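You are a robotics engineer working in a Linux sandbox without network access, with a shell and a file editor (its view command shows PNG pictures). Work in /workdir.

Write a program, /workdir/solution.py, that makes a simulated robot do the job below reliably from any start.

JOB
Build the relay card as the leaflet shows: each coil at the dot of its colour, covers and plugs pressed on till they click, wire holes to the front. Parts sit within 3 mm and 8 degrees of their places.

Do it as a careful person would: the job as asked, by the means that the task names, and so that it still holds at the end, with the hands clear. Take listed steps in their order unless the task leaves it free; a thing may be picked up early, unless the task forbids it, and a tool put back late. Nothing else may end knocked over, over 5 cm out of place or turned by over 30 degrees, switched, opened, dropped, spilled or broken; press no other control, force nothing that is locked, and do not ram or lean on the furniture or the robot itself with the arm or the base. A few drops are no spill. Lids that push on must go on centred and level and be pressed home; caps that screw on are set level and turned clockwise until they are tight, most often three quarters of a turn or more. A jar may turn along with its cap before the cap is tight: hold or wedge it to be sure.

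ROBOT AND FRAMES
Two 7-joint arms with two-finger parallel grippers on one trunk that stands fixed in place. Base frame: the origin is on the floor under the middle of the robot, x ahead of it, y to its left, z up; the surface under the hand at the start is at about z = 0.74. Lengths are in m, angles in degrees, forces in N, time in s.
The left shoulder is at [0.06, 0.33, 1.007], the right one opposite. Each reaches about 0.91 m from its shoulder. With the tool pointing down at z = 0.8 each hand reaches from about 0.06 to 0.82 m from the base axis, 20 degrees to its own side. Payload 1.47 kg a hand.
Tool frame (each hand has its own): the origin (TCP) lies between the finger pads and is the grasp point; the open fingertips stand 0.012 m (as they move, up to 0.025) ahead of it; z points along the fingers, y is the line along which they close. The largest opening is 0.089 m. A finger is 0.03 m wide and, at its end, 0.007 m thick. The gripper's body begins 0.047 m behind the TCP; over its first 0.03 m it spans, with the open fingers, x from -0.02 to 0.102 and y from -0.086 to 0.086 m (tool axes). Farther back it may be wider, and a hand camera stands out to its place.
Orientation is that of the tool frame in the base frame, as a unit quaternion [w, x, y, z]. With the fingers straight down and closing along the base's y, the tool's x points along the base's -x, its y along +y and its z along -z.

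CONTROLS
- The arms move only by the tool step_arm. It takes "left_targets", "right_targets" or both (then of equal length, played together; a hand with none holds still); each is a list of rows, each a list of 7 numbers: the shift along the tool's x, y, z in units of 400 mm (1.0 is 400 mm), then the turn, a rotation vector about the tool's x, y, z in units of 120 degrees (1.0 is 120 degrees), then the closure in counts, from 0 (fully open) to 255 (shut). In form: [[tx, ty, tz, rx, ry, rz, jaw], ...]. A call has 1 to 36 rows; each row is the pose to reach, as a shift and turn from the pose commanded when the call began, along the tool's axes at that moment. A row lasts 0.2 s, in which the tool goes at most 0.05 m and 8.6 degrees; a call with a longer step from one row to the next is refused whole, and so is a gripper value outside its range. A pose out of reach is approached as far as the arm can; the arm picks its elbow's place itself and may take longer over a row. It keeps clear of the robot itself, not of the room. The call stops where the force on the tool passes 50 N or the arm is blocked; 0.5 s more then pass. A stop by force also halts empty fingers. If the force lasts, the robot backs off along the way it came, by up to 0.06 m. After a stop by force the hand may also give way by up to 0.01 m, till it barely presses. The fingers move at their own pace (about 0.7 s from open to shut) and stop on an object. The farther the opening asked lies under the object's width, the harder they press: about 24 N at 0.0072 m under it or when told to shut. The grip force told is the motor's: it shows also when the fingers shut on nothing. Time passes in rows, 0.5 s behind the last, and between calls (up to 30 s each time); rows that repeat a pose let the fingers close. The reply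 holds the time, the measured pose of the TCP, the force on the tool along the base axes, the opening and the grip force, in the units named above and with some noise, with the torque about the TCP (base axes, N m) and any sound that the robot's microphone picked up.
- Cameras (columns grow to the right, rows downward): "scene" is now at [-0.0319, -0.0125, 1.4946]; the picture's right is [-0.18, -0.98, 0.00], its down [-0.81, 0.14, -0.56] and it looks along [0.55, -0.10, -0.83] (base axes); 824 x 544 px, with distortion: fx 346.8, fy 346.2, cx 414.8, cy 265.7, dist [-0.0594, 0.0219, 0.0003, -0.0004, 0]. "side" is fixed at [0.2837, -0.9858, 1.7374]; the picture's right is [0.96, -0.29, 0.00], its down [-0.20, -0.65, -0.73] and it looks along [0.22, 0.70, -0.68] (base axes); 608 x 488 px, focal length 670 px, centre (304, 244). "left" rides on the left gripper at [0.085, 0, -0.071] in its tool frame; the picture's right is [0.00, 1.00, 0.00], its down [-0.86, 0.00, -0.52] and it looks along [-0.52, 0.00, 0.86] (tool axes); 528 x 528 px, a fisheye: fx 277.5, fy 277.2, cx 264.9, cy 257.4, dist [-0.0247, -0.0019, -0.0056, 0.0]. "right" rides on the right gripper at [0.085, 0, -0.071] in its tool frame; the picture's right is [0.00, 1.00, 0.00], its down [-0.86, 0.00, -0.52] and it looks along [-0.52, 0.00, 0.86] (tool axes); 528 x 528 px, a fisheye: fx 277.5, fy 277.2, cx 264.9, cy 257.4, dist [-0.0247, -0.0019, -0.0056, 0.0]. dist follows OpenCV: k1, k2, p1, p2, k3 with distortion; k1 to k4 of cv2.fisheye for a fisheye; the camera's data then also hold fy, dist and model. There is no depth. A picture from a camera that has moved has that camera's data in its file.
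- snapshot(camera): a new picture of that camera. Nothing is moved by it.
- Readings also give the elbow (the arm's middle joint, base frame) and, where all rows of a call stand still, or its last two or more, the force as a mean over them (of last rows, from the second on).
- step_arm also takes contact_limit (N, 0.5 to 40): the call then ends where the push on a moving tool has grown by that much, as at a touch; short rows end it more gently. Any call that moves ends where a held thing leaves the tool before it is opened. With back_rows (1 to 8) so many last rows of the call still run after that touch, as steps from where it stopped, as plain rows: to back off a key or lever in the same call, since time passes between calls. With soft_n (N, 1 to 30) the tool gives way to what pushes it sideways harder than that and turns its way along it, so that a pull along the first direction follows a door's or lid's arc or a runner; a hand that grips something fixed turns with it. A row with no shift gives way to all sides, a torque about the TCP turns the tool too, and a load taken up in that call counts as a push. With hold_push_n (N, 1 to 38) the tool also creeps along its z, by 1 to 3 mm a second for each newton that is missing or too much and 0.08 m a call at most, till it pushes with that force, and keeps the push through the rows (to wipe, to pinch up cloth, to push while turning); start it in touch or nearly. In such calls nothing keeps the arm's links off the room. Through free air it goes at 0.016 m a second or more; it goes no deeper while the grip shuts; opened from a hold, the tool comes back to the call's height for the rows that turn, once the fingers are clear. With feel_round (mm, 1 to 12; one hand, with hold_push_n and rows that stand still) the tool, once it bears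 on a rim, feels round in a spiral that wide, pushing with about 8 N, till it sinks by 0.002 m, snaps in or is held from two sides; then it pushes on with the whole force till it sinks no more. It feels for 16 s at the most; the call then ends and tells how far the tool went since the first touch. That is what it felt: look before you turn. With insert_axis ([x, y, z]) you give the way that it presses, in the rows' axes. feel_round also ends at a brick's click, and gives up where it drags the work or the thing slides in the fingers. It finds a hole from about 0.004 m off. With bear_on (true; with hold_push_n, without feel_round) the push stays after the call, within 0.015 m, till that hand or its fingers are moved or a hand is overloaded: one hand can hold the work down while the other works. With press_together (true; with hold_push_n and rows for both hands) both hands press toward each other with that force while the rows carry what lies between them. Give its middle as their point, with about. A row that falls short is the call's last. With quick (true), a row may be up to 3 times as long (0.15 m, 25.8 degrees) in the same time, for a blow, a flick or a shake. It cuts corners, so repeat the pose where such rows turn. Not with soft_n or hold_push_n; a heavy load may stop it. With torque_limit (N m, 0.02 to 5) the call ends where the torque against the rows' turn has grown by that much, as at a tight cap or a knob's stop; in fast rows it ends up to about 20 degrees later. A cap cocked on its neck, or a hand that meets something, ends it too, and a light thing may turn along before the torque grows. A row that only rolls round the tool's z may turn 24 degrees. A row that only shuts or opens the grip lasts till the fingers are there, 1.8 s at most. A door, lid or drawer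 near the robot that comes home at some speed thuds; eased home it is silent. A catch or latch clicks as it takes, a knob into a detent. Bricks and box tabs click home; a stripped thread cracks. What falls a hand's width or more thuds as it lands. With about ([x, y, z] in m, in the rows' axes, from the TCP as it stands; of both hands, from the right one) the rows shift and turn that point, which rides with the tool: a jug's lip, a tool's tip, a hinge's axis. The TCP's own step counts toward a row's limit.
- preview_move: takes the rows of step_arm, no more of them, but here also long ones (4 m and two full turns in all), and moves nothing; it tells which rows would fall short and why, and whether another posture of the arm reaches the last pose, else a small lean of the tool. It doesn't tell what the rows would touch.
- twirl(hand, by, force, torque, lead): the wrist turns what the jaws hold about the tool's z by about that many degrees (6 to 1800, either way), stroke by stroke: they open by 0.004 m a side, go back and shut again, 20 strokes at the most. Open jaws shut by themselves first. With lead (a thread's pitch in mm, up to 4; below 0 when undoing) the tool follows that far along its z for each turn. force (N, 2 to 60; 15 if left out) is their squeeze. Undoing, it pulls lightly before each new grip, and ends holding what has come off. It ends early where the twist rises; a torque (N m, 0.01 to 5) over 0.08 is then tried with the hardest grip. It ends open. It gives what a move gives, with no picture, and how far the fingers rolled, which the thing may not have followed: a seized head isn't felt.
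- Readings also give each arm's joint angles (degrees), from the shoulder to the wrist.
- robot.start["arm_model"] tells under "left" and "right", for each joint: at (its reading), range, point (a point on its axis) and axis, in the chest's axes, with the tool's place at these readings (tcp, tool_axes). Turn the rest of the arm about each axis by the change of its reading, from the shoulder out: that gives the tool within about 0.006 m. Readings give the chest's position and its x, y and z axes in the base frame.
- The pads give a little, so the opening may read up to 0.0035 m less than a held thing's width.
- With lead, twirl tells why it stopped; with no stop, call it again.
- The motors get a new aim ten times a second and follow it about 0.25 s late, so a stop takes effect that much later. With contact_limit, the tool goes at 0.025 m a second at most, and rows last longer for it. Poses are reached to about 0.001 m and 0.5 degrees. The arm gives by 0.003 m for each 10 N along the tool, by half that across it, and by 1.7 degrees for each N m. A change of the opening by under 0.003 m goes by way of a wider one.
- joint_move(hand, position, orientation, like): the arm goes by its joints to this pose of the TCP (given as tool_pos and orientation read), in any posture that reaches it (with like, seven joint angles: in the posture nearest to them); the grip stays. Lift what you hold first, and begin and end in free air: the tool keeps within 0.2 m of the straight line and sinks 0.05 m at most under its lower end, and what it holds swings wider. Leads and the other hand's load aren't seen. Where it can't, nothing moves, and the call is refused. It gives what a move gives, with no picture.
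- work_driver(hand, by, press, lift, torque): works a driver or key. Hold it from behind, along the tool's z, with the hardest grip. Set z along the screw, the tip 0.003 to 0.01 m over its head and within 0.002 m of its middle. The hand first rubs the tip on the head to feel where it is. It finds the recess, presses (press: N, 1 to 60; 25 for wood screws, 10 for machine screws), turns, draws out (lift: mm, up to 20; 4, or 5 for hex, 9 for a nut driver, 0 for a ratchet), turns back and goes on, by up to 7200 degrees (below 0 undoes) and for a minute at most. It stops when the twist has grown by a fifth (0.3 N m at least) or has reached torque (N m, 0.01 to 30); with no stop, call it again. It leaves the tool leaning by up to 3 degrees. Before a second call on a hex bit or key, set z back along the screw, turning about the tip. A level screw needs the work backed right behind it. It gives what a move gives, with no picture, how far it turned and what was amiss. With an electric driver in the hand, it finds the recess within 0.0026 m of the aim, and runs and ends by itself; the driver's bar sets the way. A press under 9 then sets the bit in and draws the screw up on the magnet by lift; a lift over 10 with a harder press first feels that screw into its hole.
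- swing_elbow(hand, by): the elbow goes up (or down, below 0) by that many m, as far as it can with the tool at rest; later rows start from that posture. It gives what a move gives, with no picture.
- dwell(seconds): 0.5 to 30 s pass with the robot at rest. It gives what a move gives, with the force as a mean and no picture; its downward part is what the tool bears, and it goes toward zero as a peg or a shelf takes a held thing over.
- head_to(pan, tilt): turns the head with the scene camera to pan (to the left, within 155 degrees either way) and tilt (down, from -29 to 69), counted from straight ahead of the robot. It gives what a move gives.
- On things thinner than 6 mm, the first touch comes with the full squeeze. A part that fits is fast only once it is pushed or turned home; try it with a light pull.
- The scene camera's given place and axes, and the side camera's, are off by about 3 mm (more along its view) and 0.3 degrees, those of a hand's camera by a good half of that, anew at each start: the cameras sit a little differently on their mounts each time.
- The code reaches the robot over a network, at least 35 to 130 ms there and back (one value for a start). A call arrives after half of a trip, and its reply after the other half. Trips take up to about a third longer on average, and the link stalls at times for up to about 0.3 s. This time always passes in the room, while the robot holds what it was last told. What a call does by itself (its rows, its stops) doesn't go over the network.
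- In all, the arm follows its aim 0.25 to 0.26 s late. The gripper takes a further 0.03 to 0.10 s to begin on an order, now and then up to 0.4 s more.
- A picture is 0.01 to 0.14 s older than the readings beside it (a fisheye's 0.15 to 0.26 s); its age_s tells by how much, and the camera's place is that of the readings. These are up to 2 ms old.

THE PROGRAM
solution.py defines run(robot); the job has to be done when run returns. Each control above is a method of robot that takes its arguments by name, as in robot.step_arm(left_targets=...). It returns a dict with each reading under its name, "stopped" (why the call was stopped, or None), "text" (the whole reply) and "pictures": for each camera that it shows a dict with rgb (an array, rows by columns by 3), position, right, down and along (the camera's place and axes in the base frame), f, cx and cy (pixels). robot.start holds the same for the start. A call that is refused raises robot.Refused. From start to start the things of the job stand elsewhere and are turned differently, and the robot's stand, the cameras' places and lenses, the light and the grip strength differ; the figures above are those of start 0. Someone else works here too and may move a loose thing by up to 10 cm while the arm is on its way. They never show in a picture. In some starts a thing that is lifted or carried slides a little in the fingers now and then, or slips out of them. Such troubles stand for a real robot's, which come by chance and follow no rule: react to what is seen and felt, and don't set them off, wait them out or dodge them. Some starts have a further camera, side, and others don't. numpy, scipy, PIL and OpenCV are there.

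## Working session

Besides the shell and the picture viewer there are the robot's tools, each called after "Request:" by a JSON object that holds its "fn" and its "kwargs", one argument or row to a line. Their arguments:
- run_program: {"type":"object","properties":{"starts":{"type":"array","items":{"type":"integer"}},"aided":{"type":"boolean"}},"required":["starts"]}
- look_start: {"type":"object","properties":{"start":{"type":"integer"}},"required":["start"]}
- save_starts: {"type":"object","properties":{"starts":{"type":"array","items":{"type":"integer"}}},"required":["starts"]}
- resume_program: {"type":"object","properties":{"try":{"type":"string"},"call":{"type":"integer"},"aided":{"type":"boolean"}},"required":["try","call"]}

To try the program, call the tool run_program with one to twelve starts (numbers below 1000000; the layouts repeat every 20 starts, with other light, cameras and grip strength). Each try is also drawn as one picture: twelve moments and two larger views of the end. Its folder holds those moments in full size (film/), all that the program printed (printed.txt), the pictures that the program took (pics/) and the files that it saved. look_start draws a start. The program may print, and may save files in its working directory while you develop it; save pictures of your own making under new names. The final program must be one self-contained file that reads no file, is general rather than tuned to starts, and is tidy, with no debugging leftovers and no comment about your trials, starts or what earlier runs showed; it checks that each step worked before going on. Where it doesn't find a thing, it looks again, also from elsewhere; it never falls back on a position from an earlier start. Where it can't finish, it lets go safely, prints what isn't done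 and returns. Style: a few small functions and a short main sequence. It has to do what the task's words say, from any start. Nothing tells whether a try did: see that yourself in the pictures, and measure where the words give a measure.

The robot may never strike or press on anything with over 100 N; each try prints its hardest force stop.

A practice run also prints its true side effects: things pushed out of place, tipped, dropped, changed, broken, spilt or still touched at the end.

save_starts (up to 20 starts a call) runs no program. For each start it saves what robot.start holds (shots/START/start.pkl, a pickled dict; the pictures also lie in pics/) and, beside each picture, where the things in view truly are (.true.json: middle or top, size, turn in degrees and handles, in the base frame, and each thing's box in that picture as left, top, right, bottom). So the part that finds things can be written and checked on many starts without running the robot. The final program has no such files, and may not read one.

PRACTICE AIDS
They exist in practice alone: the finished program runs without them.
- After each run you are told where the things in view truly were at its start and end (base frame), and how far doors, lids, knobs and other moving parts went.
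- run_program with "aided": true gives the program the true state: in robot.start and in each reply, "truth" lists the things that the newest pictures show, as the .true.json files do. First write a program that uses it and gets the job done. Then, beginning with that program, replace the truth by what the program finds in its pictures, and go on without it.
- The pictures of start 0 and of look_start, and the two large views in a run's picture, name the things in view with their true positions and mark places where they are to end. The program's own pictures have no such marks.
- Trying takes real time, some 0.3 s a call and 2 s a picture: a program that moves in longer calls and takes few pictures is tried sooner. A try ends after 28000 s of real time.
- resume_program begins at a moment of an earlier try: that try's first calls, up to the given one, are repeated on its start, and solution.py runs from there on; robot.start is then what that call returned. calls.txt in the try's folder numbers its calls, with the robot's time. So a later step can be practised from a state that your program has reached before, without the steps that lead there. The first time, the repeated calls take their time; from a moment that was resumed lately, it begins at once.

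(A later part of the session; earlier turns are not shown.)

```bash
cd /workdir && cat src/e_grasp.py src/f_job.py src/z_debug.py lib.py
```

```text
# ---------------------------------------------------------------- choosing a grip

Grasp = namedtuple("Grasp", "cost tool width opening")  # the tool's pose is in the part's frame


@functools.lru_cache
def grasps(kind):
    """Ways to hold a part between the pads, with a cost for a poorer hold or less play."""
    options = []
    for yaw, pitch in itertools.product((0, 180, 90, -90), range(-165, 181, 15)):
        frame = pose(kind.middle, (0, 0, yaw)) @ pose(turn=(0, 180 + pitch, 0))
        x, y, z = apply(inv(frame), kind.points).T
        for aside, shallow in itertools.product((0, -5, 5, -10, 10), (0, 0.15, 0.35)):
            depth = kind.depth - shallow * kind.grip[2]
            outside = np.maximum(abs(x - aside) - 15, z - depth)
            held, near = y[outside < -1.3], y[outside < 1.3]
            width = np.ptp(held)
            if width > max(np.ptp(near) - 0.5, kind.grip[int(yaw % 180 == 0)] - 1.2):
                tool = frame @ pose((aside, held.min() + width / 2, depth - tip_reach(width)))
                cost = 0.4 * abs(aside) + 60 * shallow ** 2 + abs(pitch) / 30
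                options += [Grasp(cost, tool, width, round(width + 12)), Grasp(cost + 3, tool, width, round(width + 6))]
    return options


def crowding(solids, tool, grasp):
    """A cost for how near the hand comes to the solids on its last way in and as it shuts."""
    points = hand_points(grasp.opening)
    back = [tool @ pose((0, 0, -distance)) for distance in (0, 12, 25)]
    clouds = [apply(T, points) for T in back + [raised(back[2], 25), raised(tool, 15)]]
    near = solids[gaps(solids, tool[:3, 3]) < 230]
    room = np.min([gaps(near, cloud) for cloud in clouds + [apply(tool, hand_points(round(grasp.width)))]], 0)
    return np.inf if room.min() < 0.8 else np.maximum(3.5 - room, 0).sum() * 2


def plan_grasp(bench, part, goals, most_lean):
    """The best grasp that both lifts a part and sets it at one of the goals, with that goal; or None."""
    options, solids = grasps(part.kind), bench.solids(without=part)
    tools = np.array([grasp.tool for grasp in options])
    picks, places = part.pose @ tools, np.array(goals)[:, None] @ tools
    pick_leans, place_leans = 180 - lean_of(picks), 180 - lean_of(places)
    costs = [grasp.cost for grasp in options] + (pick_leans / 18) ** 2 + (place_leans / 15) ** 2
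    costs[(pick_leans > 66) | (place_leans > most_lean)] = np.inf

    @functools.cache
    def trouble(i, goal=None):
        tool = picks[i] if goal is None else places[goal, i]
        cost = crowding(solids, tool, options[i])
        reached = cost < np.inf and all(bench.arm.posture(raised(tool, up)) is not None for up in (0, 90))
        return cost if reached else np.inf

    best, plan = np.inf, None
    for goal, i in zip(*np.unravel_index(np.argsort(costs, None, kind="stable"), costs.shape)):
        if costs[goal, i] >= best - 0.01:
            break
        if costs[goal, i] + trouble(i) < best and costs[goal, i] + trouble(i) + trouble(i, goal) < best:
            best, plan = costs[goal, i] + trouble(i) + trouble(i, goal), (options[i], goals[goal])
    return plan


def stands(bench, part):
    """Poses on free places of the mat in which a part is upright."""
    solids, radius = bench.solids(without=part), part.kind.grip.max() / 2 + 22
    ring = np.vstack([at_height(circle(r), 3) for r in np.linspace(1, radius, 8)])
    spots = lattice(range(-150, 80, 20), range(-270, 280, 20), [MAT_Z]).reshape(-1, 3)
    places = bench.card @ pose(sorted(spots, key=lambda spot: norm(spot - (-130, -15 * bench.arm.side, 0))))
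    free = [T for T in places if gaps(solids, apply(T, ring)).min() > 1][:2]
    return [T @ yaw for T in free for yaw in YAWS[::3]]


# ---------------------------------------------------------------- the job

TOUCH, CLICK = 4, 30  # newtons


def choose(bench, kind, attempt):
    """A loose part of a kind, freshly measured, with the views that show it."""
    for shift in (0, 40, -30):
        while candidates := [part for part in bench.loose if part.kind is kind]:
            def arm_for(part):
                return bench.arms[int(apply(inv(bench.card), part.middle)[1] < 0)]
            part = min(candidates, key=lambda p: lean_of(p.pose) / 100 - p.score + (arm_for(p) is not bench.arm) / 4)
            bench.use(arm_for(part))
            bench.loose = [other for other in bench.loose if other is not part]
            found, views = bench.look_at(part.middle, attempt)
            near = [p for p in found if p.kind is kind and norm(p.middle - part.middle) < 30]
            if near:
                return min(near, key=lambda p: norm(p.middle - part.middle)), views
        for arm in bench.arms:
            bench.survey(arm, shift)
    raise Setback(f"no {kind.name} is to be seen")


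def pick(bench, part, grasp, views):
    """Grips and lifts a part; returns it with its pose in the tool's frame."""
    arm, kind = bench.arm, part.kind
    bench.travel(raised(part.pose @ grasp.tool @ pose((0, 0, -25)), 22), grasp.opening)
    view = arm.look(bench.card)
    seen = settle(kind, part.pose, views + [view])
    if agreement(kind, seen.pose, [view], 1)[0] < 0.55:
        raise Setback(f"the {kind.name} is no longer where it was")
    tool = seen.pose @ grasp.tool
    for back in (25, 8, 0):
        arm.check(arm.move(tool @ pose((0, 0, -back)), contact_limit=6))
    arm.move(opening=0)
    held = seen._replace(pose=inv(arm.tool) @ seen.pose)
    if not -4.5 < arm.opening - grasp.width < 2:
        raise Setback(f"the fingers didn't close on the {kind.name}")
    arm.check(arm.move(raised(arm.tool, 12), rest=0, contact_limit=15))
    bench.loose = [other for other in bench.loose if other is not part]
    return held


def measure_held(bench, held):
    """The held part as the hand's camera now shows it between the pads."""
    arm, kind = bench.arm, held.kind
    views, axes = [arm.look(bench.card)], arm.tool[:3, :3]
    T = aligned(kind, held.pose, np.array([0, 1, 0]))[0]
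    T = arm.tool @ pose((0, -apply(T, kind.middle)[1], 0)) @ T
    fits = [refine(kind, start, views, (2, 1, 0.3, 0.3, 2, 0.3), axes)
            for start in (T, *climb(kind, T[None], views, (3, 0.2, 3, 0, 6, 0), axes))]
    scores = agreement(kind, fits, views)
    best = 0 if scores[0] > scores.max() - 0.1 else scores.argmax()
    return Part(kind, inv(arm.tool) @ fits[best], scores[best])


def lower(bench, held, goal, entry):
    """Carries a part over a goal and lowers it till it touches; returns how far it then stands over the goal."""
    arm = bench.arm
    bench.travel(raised(goal @ inv(held.pose), entry + 20), load=apply(held.pose, held.kind.points))
    held = measure_held(bench, held)
    tool = goal @ inv(held.pose)
    for height in (10, 6, 3):
        arm.check(arm.move(raised(tool, entry + height)))
    reply = arm.move(raised(tool, -2), contact_limit=TOUCH)
    return held, tool, reply


def push(arm, force, **options):
    return arm.move(rest=8, hold_push_n=force, insert_axis=(-arm.tool[2, :3]).tolist(), **options)


def insert(bench, held, seat):
    arm, kind = bench.arm, held.kind
    held, tool, reply = lower(bench, held, seat, kind.entry)
    arm.look(bench.card)
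    if arm.tool[2, 3] - tool[2, 3] > (5 if kind.clicks else 2):
        reply = push(arm, 8, feel_round=3)
        if arm.tool[2, 3] - tool[2, 3] > 2:
            arm.move(raised(arm.tool, tool[2, 3] - arm.tool[2, 3] - 2), contact_limit=TOUCH)
    if kind.clicks:
        for force in (10, 20, CLICK):
            if "click" not in reply["text"]:
                reply = push(arm, force)
        arm.look(bench.card)


def let_go(arm, opening):
    arm.move(opening=opening, rest=1)
    arm.move(arm.tool @ pose((0, 0, -25)), rest=0)
    arm.move(raised(arm.tool, 22))


def fit(bench, kind, relay):
    seat = bench.card @ pose(np.add(kind.seat, (0, relay, 0)))
    seats = [seat, seat @ pose(turn=(0, 0, 180))][:1 + kind.two_way]
    for attempt in range(4):
        try:
            part, views = choose(bench, kind, attempt)
            direct = plan_grasp(bench, part, seats, 20)
            plan = direct or plan_grasp(bench, part, stands(bench, part), 62)
            if not plan:
                raise Setback(f"there is no room to grip the {kind.name}")
            grasp, goal = plan
            try:
                held = pick(bench, part, grasp, views)
                if direct:
                    insert(bench, held, goal)
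                else:
                    lower(bench, held, goal, 0)
            finally:
                let_go(bench.arm, grasp.opening)
            bench.arm.look(bench.card)
            (bench.seated if direct else bench.loose).append(Part(kind, goal, 1))
            if direct:
                return True
        except (Setback, bench.robot.Refused) as setback:
            print(setback)
    return False


def run(robot):
    bench = Bench(robot)
    bench.find_card()
    for arm in reversed(bench.arms):
        colours = dot_colours(bench.measure_card(arm), bench.card)
        bench.survey(arm)
    for kinds in ([COILS[colour] for colour in colours], [ARMATURE] * 4, [COVER] * 4, [PLUG] * 4):
        for kind, relay in zip(kinds, RELAYS):
            fit(bench, kind, relay)
    bench.park()


# ================= debug only
import pickle, time, traceback, builtins
np.set_printoptions(suppress=True, precision=2, linewidth=220)
_D = dict(n=0, meta={}, bench=None, clock=0, events=[])
def _log(*a):
    with open('log.txt', 'a') as f: builtins.print(*a, file=f)
def print(*a):
    _log('PRINT', *a); builtins.print(_D['n'], *a)
def _rel(T):
    b = _D['bench']; T = inv(b.card) @ T if b is not None and b.card is not None else T
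    return T
def _p(T, tool=False):
    R = T @ DOWN if tool else T
    e = Rotation.from_matrix(R[:3, :3]).as_euler('ZYX', degrees=True)
    return '(%.1f %.1f %.1f|%.1f %.1f %.1f)' % (*T[:3, 3], *e)
def _s(x, rel=True):
    if isinstance(x, Part): return '%s%s%.2f' % (x.kind.name, _p(_rel(x.pose) if x.pose[2, 3] > 300 else DOWN @ x.pose), x.score)
    if isinstance(x, Grasp): return 'G[%.1f %s w%.1f o%d]' % (x.cost, _p(x.tool, True), x.width, x.opening)
    if isinstance(x, (Kind, Arm)): return x.name
    if isinstance(x, View): return 'v%d' % getattr(x, 'n', -1)
    if isinstance(x, (Bench, dict)): return ''
    if isinstance(x, np.ndarray) and x.shape == (4, 4): return _p(_rel(x), x[2, 2] < -0.3)
    if isinstance(x, (list, tuple)): return '[%d]' % len(x) if len(x) > 3 and isinstance(x[0], np.ndarray) else '[' + ' '.join(map(_s, x)) + ']'
    if isinstance(x, float): return '%.2f' % x
    return str(x)
class _Robot:
    def __init__(s, r): s.r = r; s.start = r.start; s.Refused = r.Refused
    def __getattr__(s, name):
        def call(**k):
            try: o = getattr(s.r, name)(**k)
            except s.Refused as e:
                _D['n'] += 1; _log(_D['n'], name, 'REFUSED', e); raise
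            _D['n'] += 1; h = k.get('hand') or ('left' if 'left_targets' in k else 'right' if 'right_targets' in k else None)
            if name == 'snapshot':
                _D['truth'] = o.get('truth'); _log(' ', _D['n'], 'snap', k['camera']); return o
            if h is None: _log(' ', _D['n'], name, k); return o
            w, x, y, z = o[h + '_orientation']; T = pose(np.array(o[h + '_tool_pos']) * 1000, Rotation.from_quat([x, y, z, w]).as_rotvec(degrees=True))
            extra = [l for l in o['text'].split('\n') if l and not l.startswith(('left_', 'right_', 'clock', 'chest', 'head', 'left joints', 'right joints'))]
            opts = {a[:4]: b for a, b in k.items() if a in ('contact_limit', 'hold_push_n', 'feel_round', 'soft_n')}
            if name == 'joint_move': opts = 'J%s d%.0f' % (np.round(o[h + '_joint angles']).astype(int).tolist(), abs(np.subtract(k['like'], o[h + '_joint angles'])).max())
            _log(' ', _D['n'], '%.0fs' % o['clock'], h[0], name[0], _p(_rel(T), True), 'F', np.round(o.get(h + '_mean force', o[h + '_contact_force']), 1), 'w%.1f' % (1000 * o[h + '_gripper_width']), 'g%.0f' % o[h + '_gripper_force'], opts or '', 'STOP ' + str(o['stopped']) if o['stopped'] else '', *[e for e in extra if not o['stopped'] or str(o['stopped']) not in e])
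            return o
        return call
def _wrap(f):
    def g(*a, **k):
        t = time.process_time(); n = _D['n']
        if f.__name__ in ('fit',): _log('==', n, f.__name__, *map(_s, a))
        r = f(*a, **k); _log('>', f.__name__, *map(_s, a), '->', _s(r), 'cpu%.1f' % (time.process_time() - t))
        if isinstance(r, Part): _D['events'].append((f.__name__, _D['n'], r.kind.name, r.pose, [x.pose for x in a if isinstance(x, Part)]))
        return r
    return g
for _n in 'fit plan_grasp pick measure_held dot_colours calibrate inspect press_home insert'.split():
    if _n in globals(): globals()[_n] = _wrap(globals()[_n])
Bench.update = _wrap(Bench.update)
_init, _look, _run = Bench.__init__, Arm.look, run
def _init2(s, r): _D['bench'] = s; _init(s, r)
def _look2(s, card):
    v = _look(s, card); v.n = _D['n']
    _D['meta'][v.n] = dict(h=s.name, tool=s.tool, opening=s.opening, card=card, correction=s.correction, truth=_D['truth'], pic={k: x for k, x in v.picture.items() if k != 'rgb'},
                           seated=[(p.kind.name, p.pose) for p in _D['bench'].seated], loose=[(p.kind.name, p.pose) for p in _D['bench'].loose])
    return v
Bench.__init__, Arm.look = _init2, _look2
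def run(robot):
    t = time.time()
    try: _run(_Robot(robot))
    except Exception: print(traceback.format_exc()[-900:])
    pickle.dump(dict(meta=_D['meta'], events=_D['events'], tall=_D['bench'].tall), open('meta.pkl', 'wb'))
    _log('real', time.time() - t, 'cpu', time.process_time())
import glob,pickle,time
for f in sorted(glob.glob('/workdir/src/[a-y]_*.py')): exec(compile(open(f).read(),f,'exec'))
np.set_printoptions(suppress=True,precision=2,linewidth=200)
def load(f): return pickle.load(open(f,'rb'))
def oldview(f,card=None,c=np.zeros(9)):
    d=load(f); T=np.eye(4); T[:3,:3]=d['R']; T[:3,3]=d['p']*1000
    v=View(d['pic'],card,c,T if d['pic']['model']=='fisheye' else None,d['w']*1000); v.truth=d['truth']; v.h=d['h']; return v
def draw(v,shape,T,half=45,size=300,c=None):
    c=v.project(apply(T,shape.middle)) if c is None else c; z=size/2/half
    M=np.array([[z,0,-(c[0]-half)*z],[0,z,-(c[1]-half)*z]],float)
    im=cv2.warpAffine(np.ascontiguousarray(v.picture['rgb'][...,::-1]),M,(size,size),flags=cv2.INTER_CUBIC)
    ok=shape.visible(shape.edges,apply(inv(T),v.pose[:3,3]))
    for u in v.project(apply(T,shape.edges[ok])):
        val=v.valid[int(np.clip(u[1],0,v.valid.shape[0]-1)),int(np.clip(u[0],0,v.valid.shape[1]-1))]; u=(u-c+half)*z
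        cv2.circle(im,(int(u[0]*8),int(u[1]*8)),7,(0,0,255) if val else (255,128,0),-1,cv2.LINE_AA,3)
    return np.ascontiguousarray(im[::-1,::-1])
def label(im,t): cv2.putText(im,t,(2,12),0,0.42,(0,0,0),3); cv2.putText(im,t,(2,12),0,0.42,(0,255,255),1); return im
def grid(ims,n):
    ims=list(ims)
    while len(ims)%n: ims.append(np.zeros_like(ims[0]))
    return np.vstack([np.hstack(ims[i:i+n]) for i in range(0,len(ims),n)])
def compare(p,truth):
    lo=np.min([q.low for q in p.kind.prisms],0); hi=np.max([q.high for q in p.kind.prisms],0); c=apply(p.pose,(lo+hi)/2)
    T=[t for t in truth if t['name'].endswith(p.kind.name)]
    if not T: return None
    t=min(T,key=lambda t:norm(np.array(t['centre'])*1000-c)); e=c-np.array(t['centre'])*1000
    if norm(e)>10: return None
    yaw=np.degrees(np.arctan2(-p.pose[1,1],-p.pose[0,1])); m=180 if p.kind.two_way else 360
    return t,e,(yaw-t['yaw']+m/2)%m-m/2,np.degrees(np.arccos(np.clip(p.pose[2,2],-1,1)))-t['tilt']
KIND={k.name:k for k in KINDS}
@functools.cache
def meta(run): return load(f'runs/{run}/meta.pkl')
def view(run,n):
    m=meta(run)['meta'][n]; import json
    for f in sorted(glob.glob(f'runs/{run}/pics/*_{m["h"]}.json'),key=lambda f:abs(int(f.split('/')[-1].split('_')[0])-n-1)):
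        if np.allclose(json.load(open(f))['position'],m['pic']['position'],atol=1e-6): break
    pic=dict(m['pic'],rgb=np.ascontiguousarray(cv2.imread(f[:-4]+'png')[...,::-1]))
    v=View(pic,m['card'],m['correction'],m['tool'],m['opening']); v.m=m; v.tool=m['tool']; v.card=m['card']; v.n=n; return v
def eul(T): return np.r_[T[:3,3],Rotation.from_matrix(T[:3,:3]).as_euler('ZYX',degrees=True)].round(1)
def maps(v,P,names,half=60,size=260):
    c=v.project(P); z=size/2/half; M=np.array([[z,0,-(c[0]-half)*z],[0,z,-(c[1]-half)*z]],float)
    w=lambda a,f=cv2.INTER_LINEAR: np.ascontiguousarray(cv2.warpAffine(np.ascontiguousarray(a),M,(size,size),flags=f)[::-1,::-1])
    return [w(v.picture['rgb'][...,::-1]),w(np.uint8(255*np.dstack([v.colours[n]*v.valid+0.25*(1-v.valid) for n in names]))),w(np.uint8(255*np.dstack([v.distances.min(0)==0]*3)),0)]
```

```bash
cd /workdir && ls runs runs/005_start15 | head -50; sed -e 's/STOP the push on the tool.*/TOUCH/' runs/005_start15/log.txt | cut -c1-230 | awk '/^== /{n++} n==1||n==5||n==9||n==13' | head -130
```

```text
runs:
002_start8
003_start2
004_start0
004_start1
004_start14
004_start6
004_start7
004_start9
005_start0
005_start11
005_start15
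006_start0

runs/005_start15:
calls.txt
film
film.png
log.txt
meta.pkl
pics
printed.txt
solution.py
== 70 fit  white coil 90
  71 146s l j (-0.2 204.6 80.9|89.8 0.1 0.1) F [-0.3 -0.4  0.1] w0.1 g23 J[15, 9, 3, 131, -1, 41, -71] d3 
  72 147s l s (0.6 205.9 81.0|89.8 0.2 -0.0) F [ 0.1 -0.2  0. ] w0.1 g23  
  73 snap left
  74 149s l j (109.8 205.5 82.0|89.8 0.2 -0.0) F [ 0.4  0.4 -0.2] w0.1 g23 J[15, 26, 0, 106, 0, 49, -75] d0 
  75 151s l s (111.0 204.5 79.9|89.8 0.2 -0.0) F [-0.   0.2  0.3] w0.1 g23  
  76 snap left
> update  [v73 v76] [[0.02 110.02] [145.14 255.14]] -> [white coil(55.1 199.7 -2.5|-179.5 0.0 -0.0)1.15 purple coil(55.1 254.8 -2.5|0.3 -0.0 0.0)1.04] cpu1.0
> plan_grasp  white coil(55.1 199.7 -2.5|-179.5 0.0 -0.0)1.15 [(14.0 90.0 8.0|0.0 0.0 0.0) (14.0 90.0 8.0|180.0 0.0 0.0)] 20 -> [G[0.0 (-0.0 0.0 33.2|0.0 -0.0 0.0) w26.0 o38] (14.0 90.0 8.0|0.0 0.0 0.0)] cpu0.1
  77 154s l s (111.1 204.5 80.0|89.8 0.2 -0.0) F [0.4 0.1 0. ] w0.1 g23  
  78 156s l j (55.3 200.2 77.5|-179.6 0.0 -0.1) F [ 0.8  0.1 -0.3] w0.1 g23 J[17, 18, 0, 119, 0, 44, 18] d0 
  79 158s l s (55.3 200.1 77.5|-179.6 0.0 -0.1) F [ 0.1 -0.2 -0.3] w38.1 g0  
  80 snap left
  81 160s l s (53.6 199.7 54.5|-179.6 0.0 -0.1) F [0.3 0.2 0.5] w38.1 g0 {'cont': 6} 
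  82 161s l s (55.0 199.4 39.1|-179.6 -0.0 0.3) F [-0.1  0.   0.1] w38.1 g0 {'cont': 6} 
  83 163s l s (55.1 199.7 30.2|-179.5 0.1 0.0) F [-0.  -0.1 -0.1] w38.1 g0 {'cont': 6} 
  84 164s l s (55.1 199.7 30.3|-179.5 0.1 0.0) F [0.  0.2 0.1] w25.4 g28  
  85 165s l s (56.7 200.7 41.0|-179.5 0.1 0.0) F [-0.9 -0.1 -0.4] w25.4 g28 {'cont': 15} 
> pick  white coil(55.1 199.7 -2.5|-179.5 0.0 -0.0)1.15 G[0.0 (-0.0 0.0 33.2|0.0 -0.0 0.0) w26.0 o38] [v73 v76] -> white coil(-0.1 -0.2 -33.2|-0.2 -0.1 0.0)0.97 cpu0.2
  86 167s l s (58.0 199.7 101.8|-179.5 0.1 0.0) F [0. 0. 0.] w25.4 g28  
  87 171s l j (14.4 89.7 100.8|0.1 -0.1 -0.0) F [-0.3  0.2  1. ] w25.4 g28 J[30, 16, 0, 116, 0, 48, -150] d0 
  88 172s l s (14.4 90.6 82.6|0.1 0.5 0.1) F [ 0.2  0.  -0.2] w25.4 g28  
  89 snap left
> measure_held  white coil(-0.1 -0.2 -33.2|-0.2 -0.1 0.0)0.97 -> white coil(-0.0 1.1 -33.2|0.0 0.8 -0.0)0.03 cpu0.2
  90 173s l s (13.1 88.1 69.7|0.2 -1.0 -0.0) F [-0.1  0.4 -0.2] w25.4 g28  
  91 175s l s (13.3 89.3 67.3|0.2 -0.5 -0.1) F [ 0.2 -0.1 -0. ] w25.4 g28  
  92 176s l s (13.7 89.1 64.7|-0.3 -1.1 -0.1) F [ 0.3 -0.2 -0.4] w25.4 g28  
  93 178s l s (13.3 89.1 41.3|0.2 -0.5 -0.0) F [-0.8 -0.1  1.1] w25.4 g28 {'cont': 4} TOUCH
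  94 snap left
> insert  white coil(-0.1 -0.2 -33.2|-0.2 -0.1 0.0)0.97 (14.0 90.0 8.0|0.0 0.0 0.0) -> None cpu0.3
  95 179s l s (13.3 89.2 41.3|0.2 -0.5 -0.0) F [-0.1 -0.2  0.2] w38.5 g0  
  96 180s l s (13.0 89.4 66.7|0.2 -0.6 -0.0) F [ 0.  -0.2 -0.2] w38.5 g0  
  97 182s l s (12.6 90.0 88.3|0.2 -0.5 -0.0) F [-0.4 -0.   0.3] w38.5 g0  
  98 snap left
> fit  white coil 90 -> True cpu2.0
== 481 fit  armature 90
  482 1023s l s (12.1 -91.5 91.7|-0.4 0.3 0.1) F [-0.1 -0.  -0.2] w37.7 g0  
  483 1026s l j (-164.8 126.1 81.1|90.3 0.2 -0.1) F [-0.7  0.1 -0.3] w37.7 g0 J[40, -10, 0, 153, 0, 37, -50] d0 
  484 1027s l s (-165.2 125.6 81.9|89.7 -0.3 0.0) F [ 0.  -0.1 -0.3] w0.0 g22  
  485 snap left
  486 1028s l j (-275.1 125.8 80.7|89.8 0.1 -0.1) F [-0.8  0.  -0.3] w0.0 g23 J[54, -26, 1, 167, 1, 40, -36] d1 
  487 1030s l s (-274.8 126.7 81.0|90.3 0.2 0.0) F [ 0.3  0.2 -0.1] w0.0 g23  
  488 snap left
> update  [v485 v488] [[-274.77 -164.77] [65.89 175.89]] -> [armature(-219.5 120.7 -11.5|-2.9 -0.0 0.0)1.08] cpu2.7
> plan_grasp  armature(-219.5 120.7 -11.5|-2.9 -0.0 0.0)1.08 [(14.0 90.0 28.0|0.0 0.0 0.0)] 20 -> [G[0.0 (-0.0 0.0 29.0|0.0 -0.0 0.0) w13.8 o26] (14.0 90.0 28.0|0.0 0.0 0.0)] cpu0.2
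  489 1034s l s (-274.9 127.8 90.0|90.3 0.2 0.0) F [0.1 0.2 0.8] w0.0 g23  
  490 1036s l j (-219.6 120.5 89.8|-2.7 0.1 -0.0) F [-0.7 -0.1  0.6] w0.0 g23 J[48, -19, 0, 159, 0, 40, -136] d0 
  491 1038s l s (-219.1 120.3 64.1|-3.3 -0.2 0.1) F [ 0.1 -0.3 -0.2] w25.8 g0  
  492 snap left
  493 1040s l s (-219.2 121.1 43.2|-3.2 0.3 0.1) F [-0.1  0.  -0. ] w25.8 g0 {'cont': 6} 
  494 1042s l s (-220.8 121.1 26.1|-3.2 -0.1 -0.3) F [-0.1  0.2  0.4] w25.8 g0 {'cont': 6} 
  495 1043s l s (-218.7 121.2 16.2|-3.2 -0.1 0.3) F [ 0.2 -0.  -0. ] w25.8 g0 {'cont': 6} 
  496 1045s l s (-218.7 121.3 16.1|-3.2 -0.1 0.3) F [-0.2 -0.1 -0.1] w13.9 g28  
  497 1046s l s (-217.8 121.6 28.2|-3.2 -0.1 0.2) F [ 0.6 -1.1 -0.8] w13.9 g28 {'cont': 15} 
> pick  armature(-219.5 120.7 -11.5|-2.9 -0.0 0.0)1.08 G[0.0 (-0.0 0.0 29.0|0.0 -0.0 0.0) w13.8 o26] [v485 v488] -> armature(-0.8 -0.6 -27.6|-0.1 0.1 -0.3)1.09 cpu0.2
  498 1047s l s (-218.5 122.2 88.9|-3.3 -0.1 0.3) F [-0.5  0.2 -0.6] w13.9 g28  
  499 1049s l j (15.4 91.0 88.1|-0.1 -0.1 0.5) F [-0.3  0.   0.1] w13.9 g28 J[28, 18, 2, 116, -1, 46, -149] d2 
  500 1050s l s (14.1 89.5 83.8|0.5 -0.0 0.3) F [-0.  -0.1 -0.2] w13.9 g28  
  501 snap left
> measure_held  armature(-0.8 -0.6 -27.6|-0.1 0.1 -0.3)1.09 -> armature(-0.5 -0.0 -27.7|0.0 0.1 -0.0)0.61 cpu0.2
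  502 1052s l s (14.1 89.3 73.6|-0.1 -0.1 -0.2) F [ 0.1 -0.1 -0.2] w13.9 g27  
  503 1053s l s (14.5 90.7 69.9|-0.1 -0.1 -0.2) F [ 0.2 -0.2 -0. ] w13.9 g27  
  504 1054s l s (14.3 90.7 66.7|-0.1 -0.1 0.2) F [ 0.2  0.  -0.6] w13.9 g28  
  505 1056s l s (14.6 89.4 56.7|-0.1 -0.1 0.2) F [ 0.2 -0.3  0.8] w13.9 g28 {'cont': 4} TOUCH
  506 snap left
> insert  armature(-0.8 -0.6 -27.6|-0.1 0.1 -0.3)1.09 (14.0 90.0 28.0|0.0 0.0 0.0) -> None cpu0.4
  507 1057s l s (14.6 89.4 56.7|-0.1 -0.1 0.2) F [ 0.1  0.  -0. ] w25.9 g0  
  508 1058s l s (14.9 89.0 80.4|-0.1 -0.1 0.2) F [-0.6 -0.2 -0.2] w25.9 g0  
  509 1060s l s (14.2 87.5 104.5|-0.1 -0.1 0.2) F [-0.3  0.   0. ] w25.9 g0  
  510 snap left
> fit  armature 90 -> True cpu4.0
== 682 fit  cover 90
  683 1353s l s (10.8 -91.2 106.4|179.8 -2.1 0.1) F [ 0.1 -0.   0.1] w26.0 g0  
  684 1357s l j (-140.2 499.1 247.9|90.0 0.2 -0.2) F [ 0.  -0.5 -0.3] w26.0 g0 J[-25, -30, -2, 139, -1, 70, -117] d2 
  685 1358s l s (-140.1 499.9 247.7|90.0 -0.3 0.3) F [-0.2 -0.2 -0.2] w0.0 g22  
  686 1361s r j (45.3 -315.0 80.8|-179.8 0.1 0.2) F [-0.3 -0.2  0.1] w0.0 g19 J[-1, 12, 0, 126, 0, 42, 0] d1 
  687 1362s r s (44.1 -315.4 81.3|179.7 0.2 -0.3) F [0.1 0.4 0.1] w0.0 g19  
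  688 snap right
  689 1364s r j (44.8 -204.7 81.0|-180.0 0.1 0.1) F [0.6 0.4 0.4] w0.0 g19 J[12, 14, 1, 124, 0, 43, 13] d1 
  690 1365s r s (44.7 -205.2 80.8|-180.0 0.1 0.0) F [ 0.5 -0.1  0. ] w0.0 g20  
  691 snap right
> update  [v688 v691] [[-5.23 104.77] [-314.90 -204.90]] -> [cover(49.7 -259.9 -3.0|-179.2 0.0 -0.0)1.24] cpu1.9
> plan_grasp  cover(49.7 -259.9 -3.0|-179.2 0.0 -0.0)1.24 [(19.0 90.0 4.0|0.0 0.0 0.0) (19.0 90.0 4.0|180.0 0.0 0.0)] 20 -> [G[0.0 (-0.0 0.0 45.0|0.0 -0.0 0.0) w34.5 o46] (19.0 90.0 4.0|0.0 0.0 0.0)] cpu0.1
  692 1368s r s (44.7 -205.2 80.7|-180.0 0.1 0.0) F [-0.2  0.5  0.1] w0.0 g19  
  693 1369s r j (49.8 -259.9 89.2|-179.4 0.1 -0.1) F [-0.1  0.6 -0.1] w0.0 g19 J[8, 12, -2, 124, 0, 44, 5] d1 
  694 1370s r s (49.8 -260.2 89.2|-178.8 0.1 0.0) F [ 0. -0.  0.] w45.8 g0  
  695 snap right
  696 1373s r s (50.4 -260.0 67.6|-179.4 -0.3 -0.0) F [0.  0.4 0.2] w45.8 g0 {'cont': 6} 
  697 1374s r s (48.7 -259.7 50.2|-179.4 0.1 0.0) F [ 0.1  0.1 -0.3] w45.8 g0 {'cont': 6} 
  698 1376s r s (50.2 -259.8 41.3|-179.4 0.1 0.0) F [ 0.2 -0.1  0.1] w45.8 g0 {'cont': 6} 
  699 1378s r s (50.2 -259.9 41.7|-179.5 0.1 0.0) F [-0.2  0.2  0.2] w35.3 g28  
  700 1379s r s (48.9 -260.0 53.0|-179.4 0.1 0.0) F [ 0.1  0.5 -0.3] w35.3 g28 {'cont': 15} 
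> pick  cover(49.7 -259.9 -3.0|-179.2 0.0 -0.0)1.24 G[0.0 (-0.0 0.0 45.0|0.0 -0.0 0.0) w34.5 o46] [v688 v691] -> cover(0.7 0.1 -44.7|0.2 -0.1 -0.0)1.19 cpu0.2
  701 1380s r s (49.7 -261.0 112.2|-179.4 0.1 0.0) F [-0.3  0.  -1. ] w35.3 g28  
  702 1384s r j (18.8 90.1 113.2|-0.3 0.0 0.2) F [-0.6  0.2 -0.6] w35.3 g28 J[42, 31, -1, 92, 1, 57, -138] d1 
  703 1385s r s (18.1 89.1 106.1|-0.3 -0.0 -0.2) F [-0.3 -0.2 -0.3] w35.3 g28  
  704 snap right
> measure_held  cover(0.7 0.1 -44.7|0.2 -0.1 -0.0)1.19 -> cover(4.7 -0.2 -51.7|0.0 7.2 -0.0)0.53 cpu0.2
  705 1386s r s (7.5 89.8 100.4|0.3 -6.8 -0.2) F [-0.2 -0.1  0.2] w35.3 g28  
  706 1388s r s (7.9 90.0 98.1|0.1 -7.3 0.3) F [-0.1  0.3 -0.2] w35.3 g28  
  707 1389s r s (7.1 90.1 95.3|-0.4 -7.3 0.3) F [-0.3  0.1 -0.6] w35.3 g28  
  708 1392s r s (10.0 90.8 56.8|-0.1 -7.6 0.0) F [ 1.4 -0.2  0.5] w35.3 g28 {'cont': 4} TOUCH
  709 snap right
  710 1394s r s (10.8 92.1 53.8|-0.2 -7.6 -0.1) F [-0.9 -1.7  8.6] w35.3 g28 {'hold': 10} 
  711 1397s r s (11.4 92.6 53.4|-0.2 -7.5 -0.3) F [-4.1 -4.9 18.6] w35.0 g28 {'hold': 20} 
  712 1399s r s (14.7 93.0 49.1|-0.2 -8.1 -0.1) F [-3.6 -6.5 26.8] w35.4 g28 {'hold': 30} 
  713 snap right
> insert  cover(0.7 0.1 -44.7|0.2 -0.1 -0.0)1.19 (19.0 90.0 4.0|0.0 0.0 0.0) -> None cpu0.5
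  714 1401s r s (14.4 92.8 49.5|-0.2 -8.1 -0.2) F [0.  0.2 0.1] w46.2 g0  
  715 1402s r s (6.0 90.5 52.0|-0.2 -7.6 -0.2) F [-1.1 -0.1 -0.4] w46.2 g0  
  716 1404s r s (6.1 90.8 75.1|-0.2 -7.5 0.0) F [0.2 0.1 0. ] w46.2 g0  
  717 snap right
> fit  cover 90 -> True cpu3.2
== 817 fit  plug 90
  818 1564s r s (7.7 -93.0 87.3|0.8 -7.6 -0.5) F [ 0.1 -0.3 -0.3] w46.1 g0  
  819 1567s r j (-82.0 -134.2 88.8|-90.2 0.0 0.2) F [ 0.   0.6 -0.7] w46.1 g0 J[25, -3, 2, 144, 0, 39, -63] d2 
  820 1568s r s (-81.8 -133.2 80.1|-89.6 -0.0 0.2) F [-0.3  0.1 -0.1] w0.0 g22  
  821 snap right
  822 1570s r j (-192.0 -133.8 81.0|-90.1 0.0 0.2) F [-0.2  1.2 -0.7] w0.0 g23 J[36, -20, 0, 162, 0, 38, -53] d0 
  823 1571s r s (-191.9 -133.9 80.9|-90.1 0.2 -0.0) F [ 0.1 -0.2 -0.4] w0.0 g22  
  824 snap right
> update  [v821 v824] [[-191.66 -81.66] [-183.79 -73.79]] -> [plug(-136.2 -128.6 -2.9|165.4 -0.0 -0.0)1.08 plug(-129.9 -160.2 -2.9|1.0 -0.0 -0.0)0.94] cpu3.8
> plan_grasp  plug(-136.2 -128.6 -2.9|165.4 -0.0 -0.0)1.08 [(-39.5 90.0 0.0|0.0 0.0 0.0)] 20 -> [G[0.0 (-0.0 -0.0 35.9|90.0 -0.0 0.0) w14.8 o27] (-39.5 90.0 0.0|0.0 0.0 0.0)] cpu0.3
  825 1576s r s (-191.9 -133.9 80.9|-90.1 0.2 -0.0) F [-0.4  0.4 -0.2] w0.0 g23  
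  826 1577s r j (-136.1 -128.7 79.9|-104.8 -0.0 -0.3) F [-0.3  0.4 -0.5] w0.0 g23 J[32, -10, 0, 152, 0, 38, -44] d0 
  827 1578s r s (-136.3 -128.5 80.4|-104.7 0.0 0.3) F [-0.2  0.1 -0.3] w26.8 g0  
  828 snap right
  829 1581s r s (-137.1 -128.5 58.4|-104.2 0.0 0.3) F [-0.2  0.4 -0. ] w26.8 g0 {'cont': 6} 
  830 1582s r s (-135.8 -128.7 41.6|-104.2 0.1 -0.3) F [ 0.2  0.2 -0.3] w26.8 g0 {'cont': 6} 
  831 1584s r s (-137.0 -128.9 31.8|-104.2 0.1 -0.3) F [ 0.3  0.1 -0.2] w26.8 g0 {'cont': 6} 
```

View /workdir/start0/pics/000_scene.png

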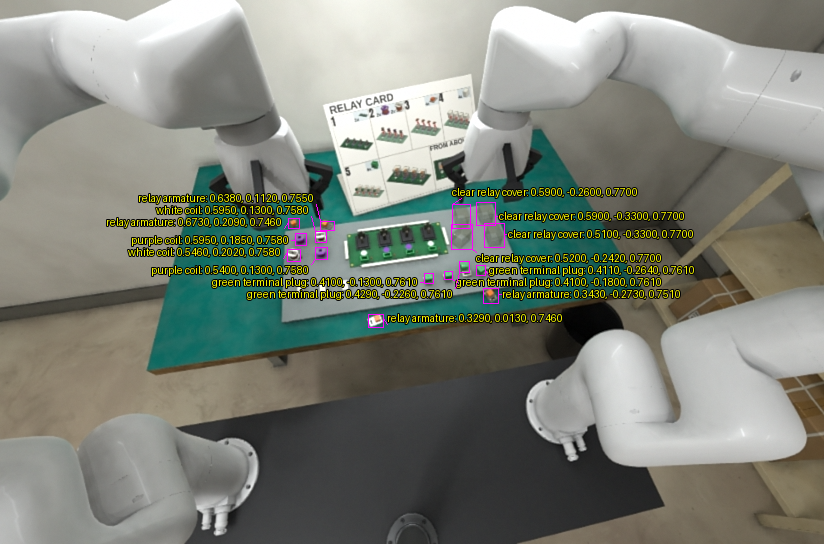

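```bash
cd /workdir && cat > lg.sh <<'E'
#!/bin/bash
sed -E -e 's/STOP the push on the tool[^|]*(heard: [a-z]+)/TOUCH \1/; s/STOP the push on the tool.*/TOUCH/; s/ +/ /g' runs/$1/log.txt
E
chmod +x lg.sh; grep -h -o 'STOP.*' runs/005_*/log.txt | sed -E 's/[0-9.]+/N/g' | sort | uniq -c; for r in 11; do ./lg.sh 005_start$r | grep -E "^== |'cont': 4|'hold'|measure_held" | sed -E 's/> measure_held//' | cut -c1-170 | tail -n +13; done
```

```text
      1 STOP stopped (left hand): the held thing left the tool; the commanded pose is now the measured one heard: thud
      1 STOP stopped in row N (left hand): it sank and bears again, or is held from two sides; the commanded pose is now the measured one the left tool went since the first touch: [-N, N, -N]
      1 STOP stopped in row N (left hand): it sank and bears again, or is held from two sides; the commanded pose is now the measured one the left tool went since the first touch: [N, -N, -N]
      2 STOP stopped in row N (left hand): it sank and bears again, or is held from two sides; the commanded pose is now the measured one the left tool went since the first touch: [N, N, -N]
      4 STOP stopped in row N (right hand): it sank and bears again, or is held from two sides; the commanded pose is now the measured one the right tool went since the first touch: [-N, -N, -N]
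      3 STOP stopped in row N (right hand): it sank and bears again, or is held from two sides; the commanded pose is now the measured one the right tool went since the first touch: [-N, -N, -N] heard: snap
      1 STOP stopped in row N (right hand): it sank and bears again, or is held from two sides; the commanded pose is now the measured one the right tool went since the first touch: [-N, N, -N] heard: snap
      1 STOP stopped in row N (right hand): it sank and bears again, or is held from two sides; the commanded pose is now the measured one the right tool went since the first touch: [N, -N, -N]
      1 STOP stopped in row N (right hand): it sank and bears again, or is held from two sides; the commanded pose is now the measured one the right tool went since the first touch: [N, N, -N]
      1 STOP stopped in row N (right hand): it sank and bears again, or is held from two sides; the commanded pose is now the measured one the right tool went since the first touch: [N, N, -N] heard: snap
      1 STOP stopped in row N (right hand): the held thing left the tool; the commanded pose is now the measured one
== 185 fit armature 90
 armature(-5.3 0.9 -31.8|0.2 0.6 0.2)1.04 -> armature(-5.0 -0.0 -31.9|0.0 0.0 -0.0)0.64 cpu0.2
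 226 338s l s (19.5 90.1 60.2|0.3 -0.0 -0.3) F [-0.3 -0.3 0.7] w13.8 g23 {'cont': 4} TOUCH
== 231 fit armature 30
 armature(-0.1 -0.5 -29.2|-0.5 0.2 -0.1)1.07 -> armature(8.2 -0.5 -36.2|-0.0 -3.1 0.0)0.63 cpu0.2
 255 374s l s (8.0 31.4 66.6|0.0 2.7 -0.1) F [-0.3 0.4 -0.4] w13.8 g23 {'cont': 4} TOUCH
== 260 fit armature -30
 armature(-0.2 0.7 -29.7|-0.0 -0.5 0.1)1.05 -> armature(-0.2 -0.4 -29.7|-0.0 -4.2 0.0)0.56 cpu0.2
 284 410s l s (15.8 -30.4 59.4|0.0 4.0 0.2) F [ 0.1 -0.9 -0.5] w14.2 g23 {'cont': 4} TOUCH
== 289 fit armature -90
 armature(-5.9 -0.2 -28.7|-0.2 0.3 0.2)1.01 -> armature(-5.9 -0.6 -28.8|-0.0 1.0 0.0)0.66 cpu0.1
 315 450s r s (19.4 -89.7 65.8|-0.3 -0.9 0.0) F [0.6 0.6 1.7] w13.9 g23 {'cont': 4} TOUCH
 317 458s r s (22.4 -89.2 57.6|0.5 -0.1 -0.2) F [ 0.5 -1. 7.1] w13.9 g23 {'hold': 8, 'feel': 3} STOP stopped in row 9 (right hand): it sank and bears again, or is held fr
== 321 fit cover 90
 cover(0.1 -0.0 -44.6|-0.3 0.1 0.2)1.13 -> cover(2.4 0.6 -48.2|-0.0 6.7 0.0)0.38 cpu0.2
 345 496s r s (11.2 89.8 51.4|-0.1 -6.7 0.0) F [ 1. -0.4 2.8] w34.7 g23 {'cont': 4} TOUCH
 347 498s r s (11.7 90.2 51.0|-0.1 -6.5 -0.1) F [-1.7 -2.2 9. ] w34.7 g22 {'hold': 10} 
 348 501s r s (14.7 90.1 47.7|0.0 -6.7 0.3) F [-2.6 -4.1 17.2] w35.4 g23 {'hold': 20} heard: snap
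 349 503s r s (15.3 90.5 45.8|-0.1 -7.6 0.3) F [-6.4 -8. 28.1] w35.4 g23 {'hold': 30} 
== 354 fit cover 30
 cover(0.0 -0.3 -45.3|179.9 -0.1 -0.1)1.16 -> cover(0.8 -0.2 -45.3|-180.0 0.6 0.0)0.47 cpu0.1
 378 540s r s (18.9 30.5 50.1|-180.0 0.3 -0.1) F [-2.2 -2.1 5.3] w34.9 g22 {'cont': 4} TOUCH heard: snap
 380 543s r s (19.1 30.6 50.1|-180.0 0.2 -0.1) F [-4.8 -3.5 9.3] w34.9 g23 {'hold': 10} 
 381 545s r s (19.3 30.7 50.0|-180.0 0.2 -0.0) F [-9.6 -6.6 18.9] w34.9 g23 {'hold': 20} 
 382 547s r s (21.2 30.5 45.9|179.9 0.7 -0.0) F [-12.2 -9.3 27.2] w34.9 g23 {'hold': 30} 
== 387 fit cover -30
 cover(0.1 0.4 -46.1|-179.7 0.0 -0.2)1.03 -> cover(0.9 -0.4 -46.0|-180.0 0.6 0.0)0.39 cpu0.2
 411 584s r s (19.7 -29.4 50.7|-179.9 0.3 -0.1) F [-1.1 0.6 4.2] w35.1 g23 {'cont': 4} TOUCH heard: snap
 413 587s r s (19.8 -29.3 50.7|-179.9 0.3 -0.1) F [-3.3 -2.4 9.6] w35.1 g23 {'hold': 10} 
 414 589s r s (20.0 -29.2 50.5|-179.9 0.5 -0.0) F [-8.7 -5.4 18.7] w35.1 g23 {'hold': 20} 
 415 592s r s (21.6 -29.4 46.7|-180.0 1.1 0.1) F [-11.6 -8.1 27.2] w35.1 g23 {'hold': 30} 
== 420 fit cover -90
 cover(-0.7 0.4 -45.2|0.0 -0.1 -0.0)1.28 -> cover(-0.1 0.3 -45.0|-0.0 -0.9 0.0)0.38 cpu0.2
 444 628s r s (20.1 -89.8 53.9|-0.5 0.5 0.5) F [ 0.3 -0.4 1.9] w34.9 g22 {'cont': 4} TOUCH
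 446 630s r s (21.3 -89.7 49.8|-0.4 0.2 0.1) F [-1.2 -1.1 7.6] w34.9 g22 {'hold': 10} heard: snap
 447 632s r s (21.6 -89.5 49.7|-0.4 0.2 0.1) F [-6.7 -3.7 19.1] w34.9 g23 {'hold': 20} 
 448 635s r s (22.3 -89.3 47.5|-0.4 -0.1 0.3) F [-9.7 -5. 27.6] w34.9 g23 {'hold': 30} 
== 453 fit plug 90
 plug(-0.2 0.5 -36.4|0.2 0.5 -0.1)1.02 -> plug(1.5 0.3 -35.8|-0.0 -3.4 0.0)0.42 cpu0.2
 477 672s r s (-38.5 90.1 42.2|-0.3 3.4 -0.3) F [-0.3 0.4 -1.8] w17.7 g22 {'cont': 4} TOUCH
 479 686s r s (-38.9 88.7 38.3|0.0 2.1 0.3) F [-0.2 0.1 7.4] w17.7 g23 {'hold': 8, 'feel': 3} STOP stopped in row 9 (right hand): it sank and bears again, or is held from
 480 687s r s (-38.9 88.7 38.3|0.0 2.1 0.3) F [-0.1 1.3 0.3] w17.7 g23 {'cont': 4} TOUCH
 481 689s r s (-38.9 89.1 37.8|0.0 2.1 0.2) F [-4.5 -3.5 9.3] w17.7 g23 {'hold': 10} 
 482 692s r s (-38.7 89.5 37.6|0.0 2.1 0.2) F [-8.3 -6.6 18.7] w17.7 g23 {'hold': 20} 
 483 694s r s (-38.5 90.1 37.0|0.0 2.1 0.1) F [-12.8 -10.2 29.1] w17.7 g23 {'hold': 30} 
== 488 fit plug 30
 plug(-0.2 1.1 -36.4|-0.1 -0.1 -0.0)1.01 -> plug(5.0 0.4 -40.1|0.0 -3.1 -0.0)0.47 cpu0.1
 512 729s r s (-41.8 29.7 45.3|-0.1 3.4 -0.2) F [ 0.3 -0.1 0.8] w18.1 g23 {'cont': 4} TOUCH
 514 731s r s (-39.1 29.9 43.0|-0.2 2.7 -0.0) F [-0.9 -1. 8.2] w18.1 g23 {'hold': 10} 
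 515 734s r s (-39.5 30.6 37.4|-0.2 2.8 0.1) F [-2.8 -3.5 16.6] w18.1 g23 {'hold': 20} heard: snap
 516 736s r s (-38.8 30.7 36.3|-0.2 2.7 -0.0) F [-7.9 -7.8 29. ] w18.1 g23 {'hold': 30} 
== 521 fit plug -30
 plug(-0.1 -0.5 -36.2|0.3 0.1 0.0)1.03 -> plug(-0.2 0.5 -36.2|0.0 1.0 0.0)0.38 cpu0.2
 545 774s r s (-40.1 -30.5 41.6|0.3 -0.8 0.0) F [ 1.1 1.2 -2.9] w18.1 g23 {'cont': 4} TOUCH
 547 790s r s (-40.5 -30.3 37.7|-0.4 -2.3 0.0) F [-0.2 0.3 7.5] w18.1 g24 {'hold': 8, 'feel': 3} STOP stopped in row 9 (right hand): it sank and bears again, or is held f
 548 792s r s (-40.4 -29.9 37.1|-0.4 -2.3 0.0) F [-4.2 -2.8 9.4] w18.1 g23 {'hold': 10} 
 549 795s r s (-40.1 -29.7 36.6|-0.4 -2.2 0.0) F [-8.4 -5.6 19.3] w18.1 g23 {'hold': 20} 
 550 797s r s (-38.6 -29.5 33.8|-0.5 -2.6 0.0) F [-10.6 -7.9 28. ] w18.1 g23 {'hold': 30} 
== 555 fit plug -90
 plug(-0.4 -0.2 -35.2|-0.0 0.1 0.3)1.07 -> plug(-0.1 0.5 -35.3|-0.0 1.0 0.0)0.44 cpu0.2
 579 832s r s (-39.1 -90.1 41.7|-0.2 -0.7 -0.1) F [ 1.1 1.3 -0.6] w17.9 g23 {'cont': 4} TOUCH
 581 847s r s (-38.6 -89.3 37.3|-0.1 -0.7 -0.7) F [-0.3 -0.2 7.7] w17.9 g23 {'hold': 8, 'feel': 3} STOP stopped in row 9 (right hand): it sank and bears again, or is held
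 582 849s r s (-38.5 -89.6 36.5|0.0 -0.7 -0.8) F [-3.7 -2.4 9.2] w17.9 g23 {'hold': 10} 
 583 852s r s (-38.1 -89.3 35.8|0.0 -0.7 -0.7) F [-8.4 -4.8 18.8] w17.9 g23 {'hold': 20} 
 584 854s r s (-36.7 -89.1 33.5|0.0 -0.8 -0.8) F [-11.8 -7.2 28.4] w17.9 g23 {'hold': 30} 
```

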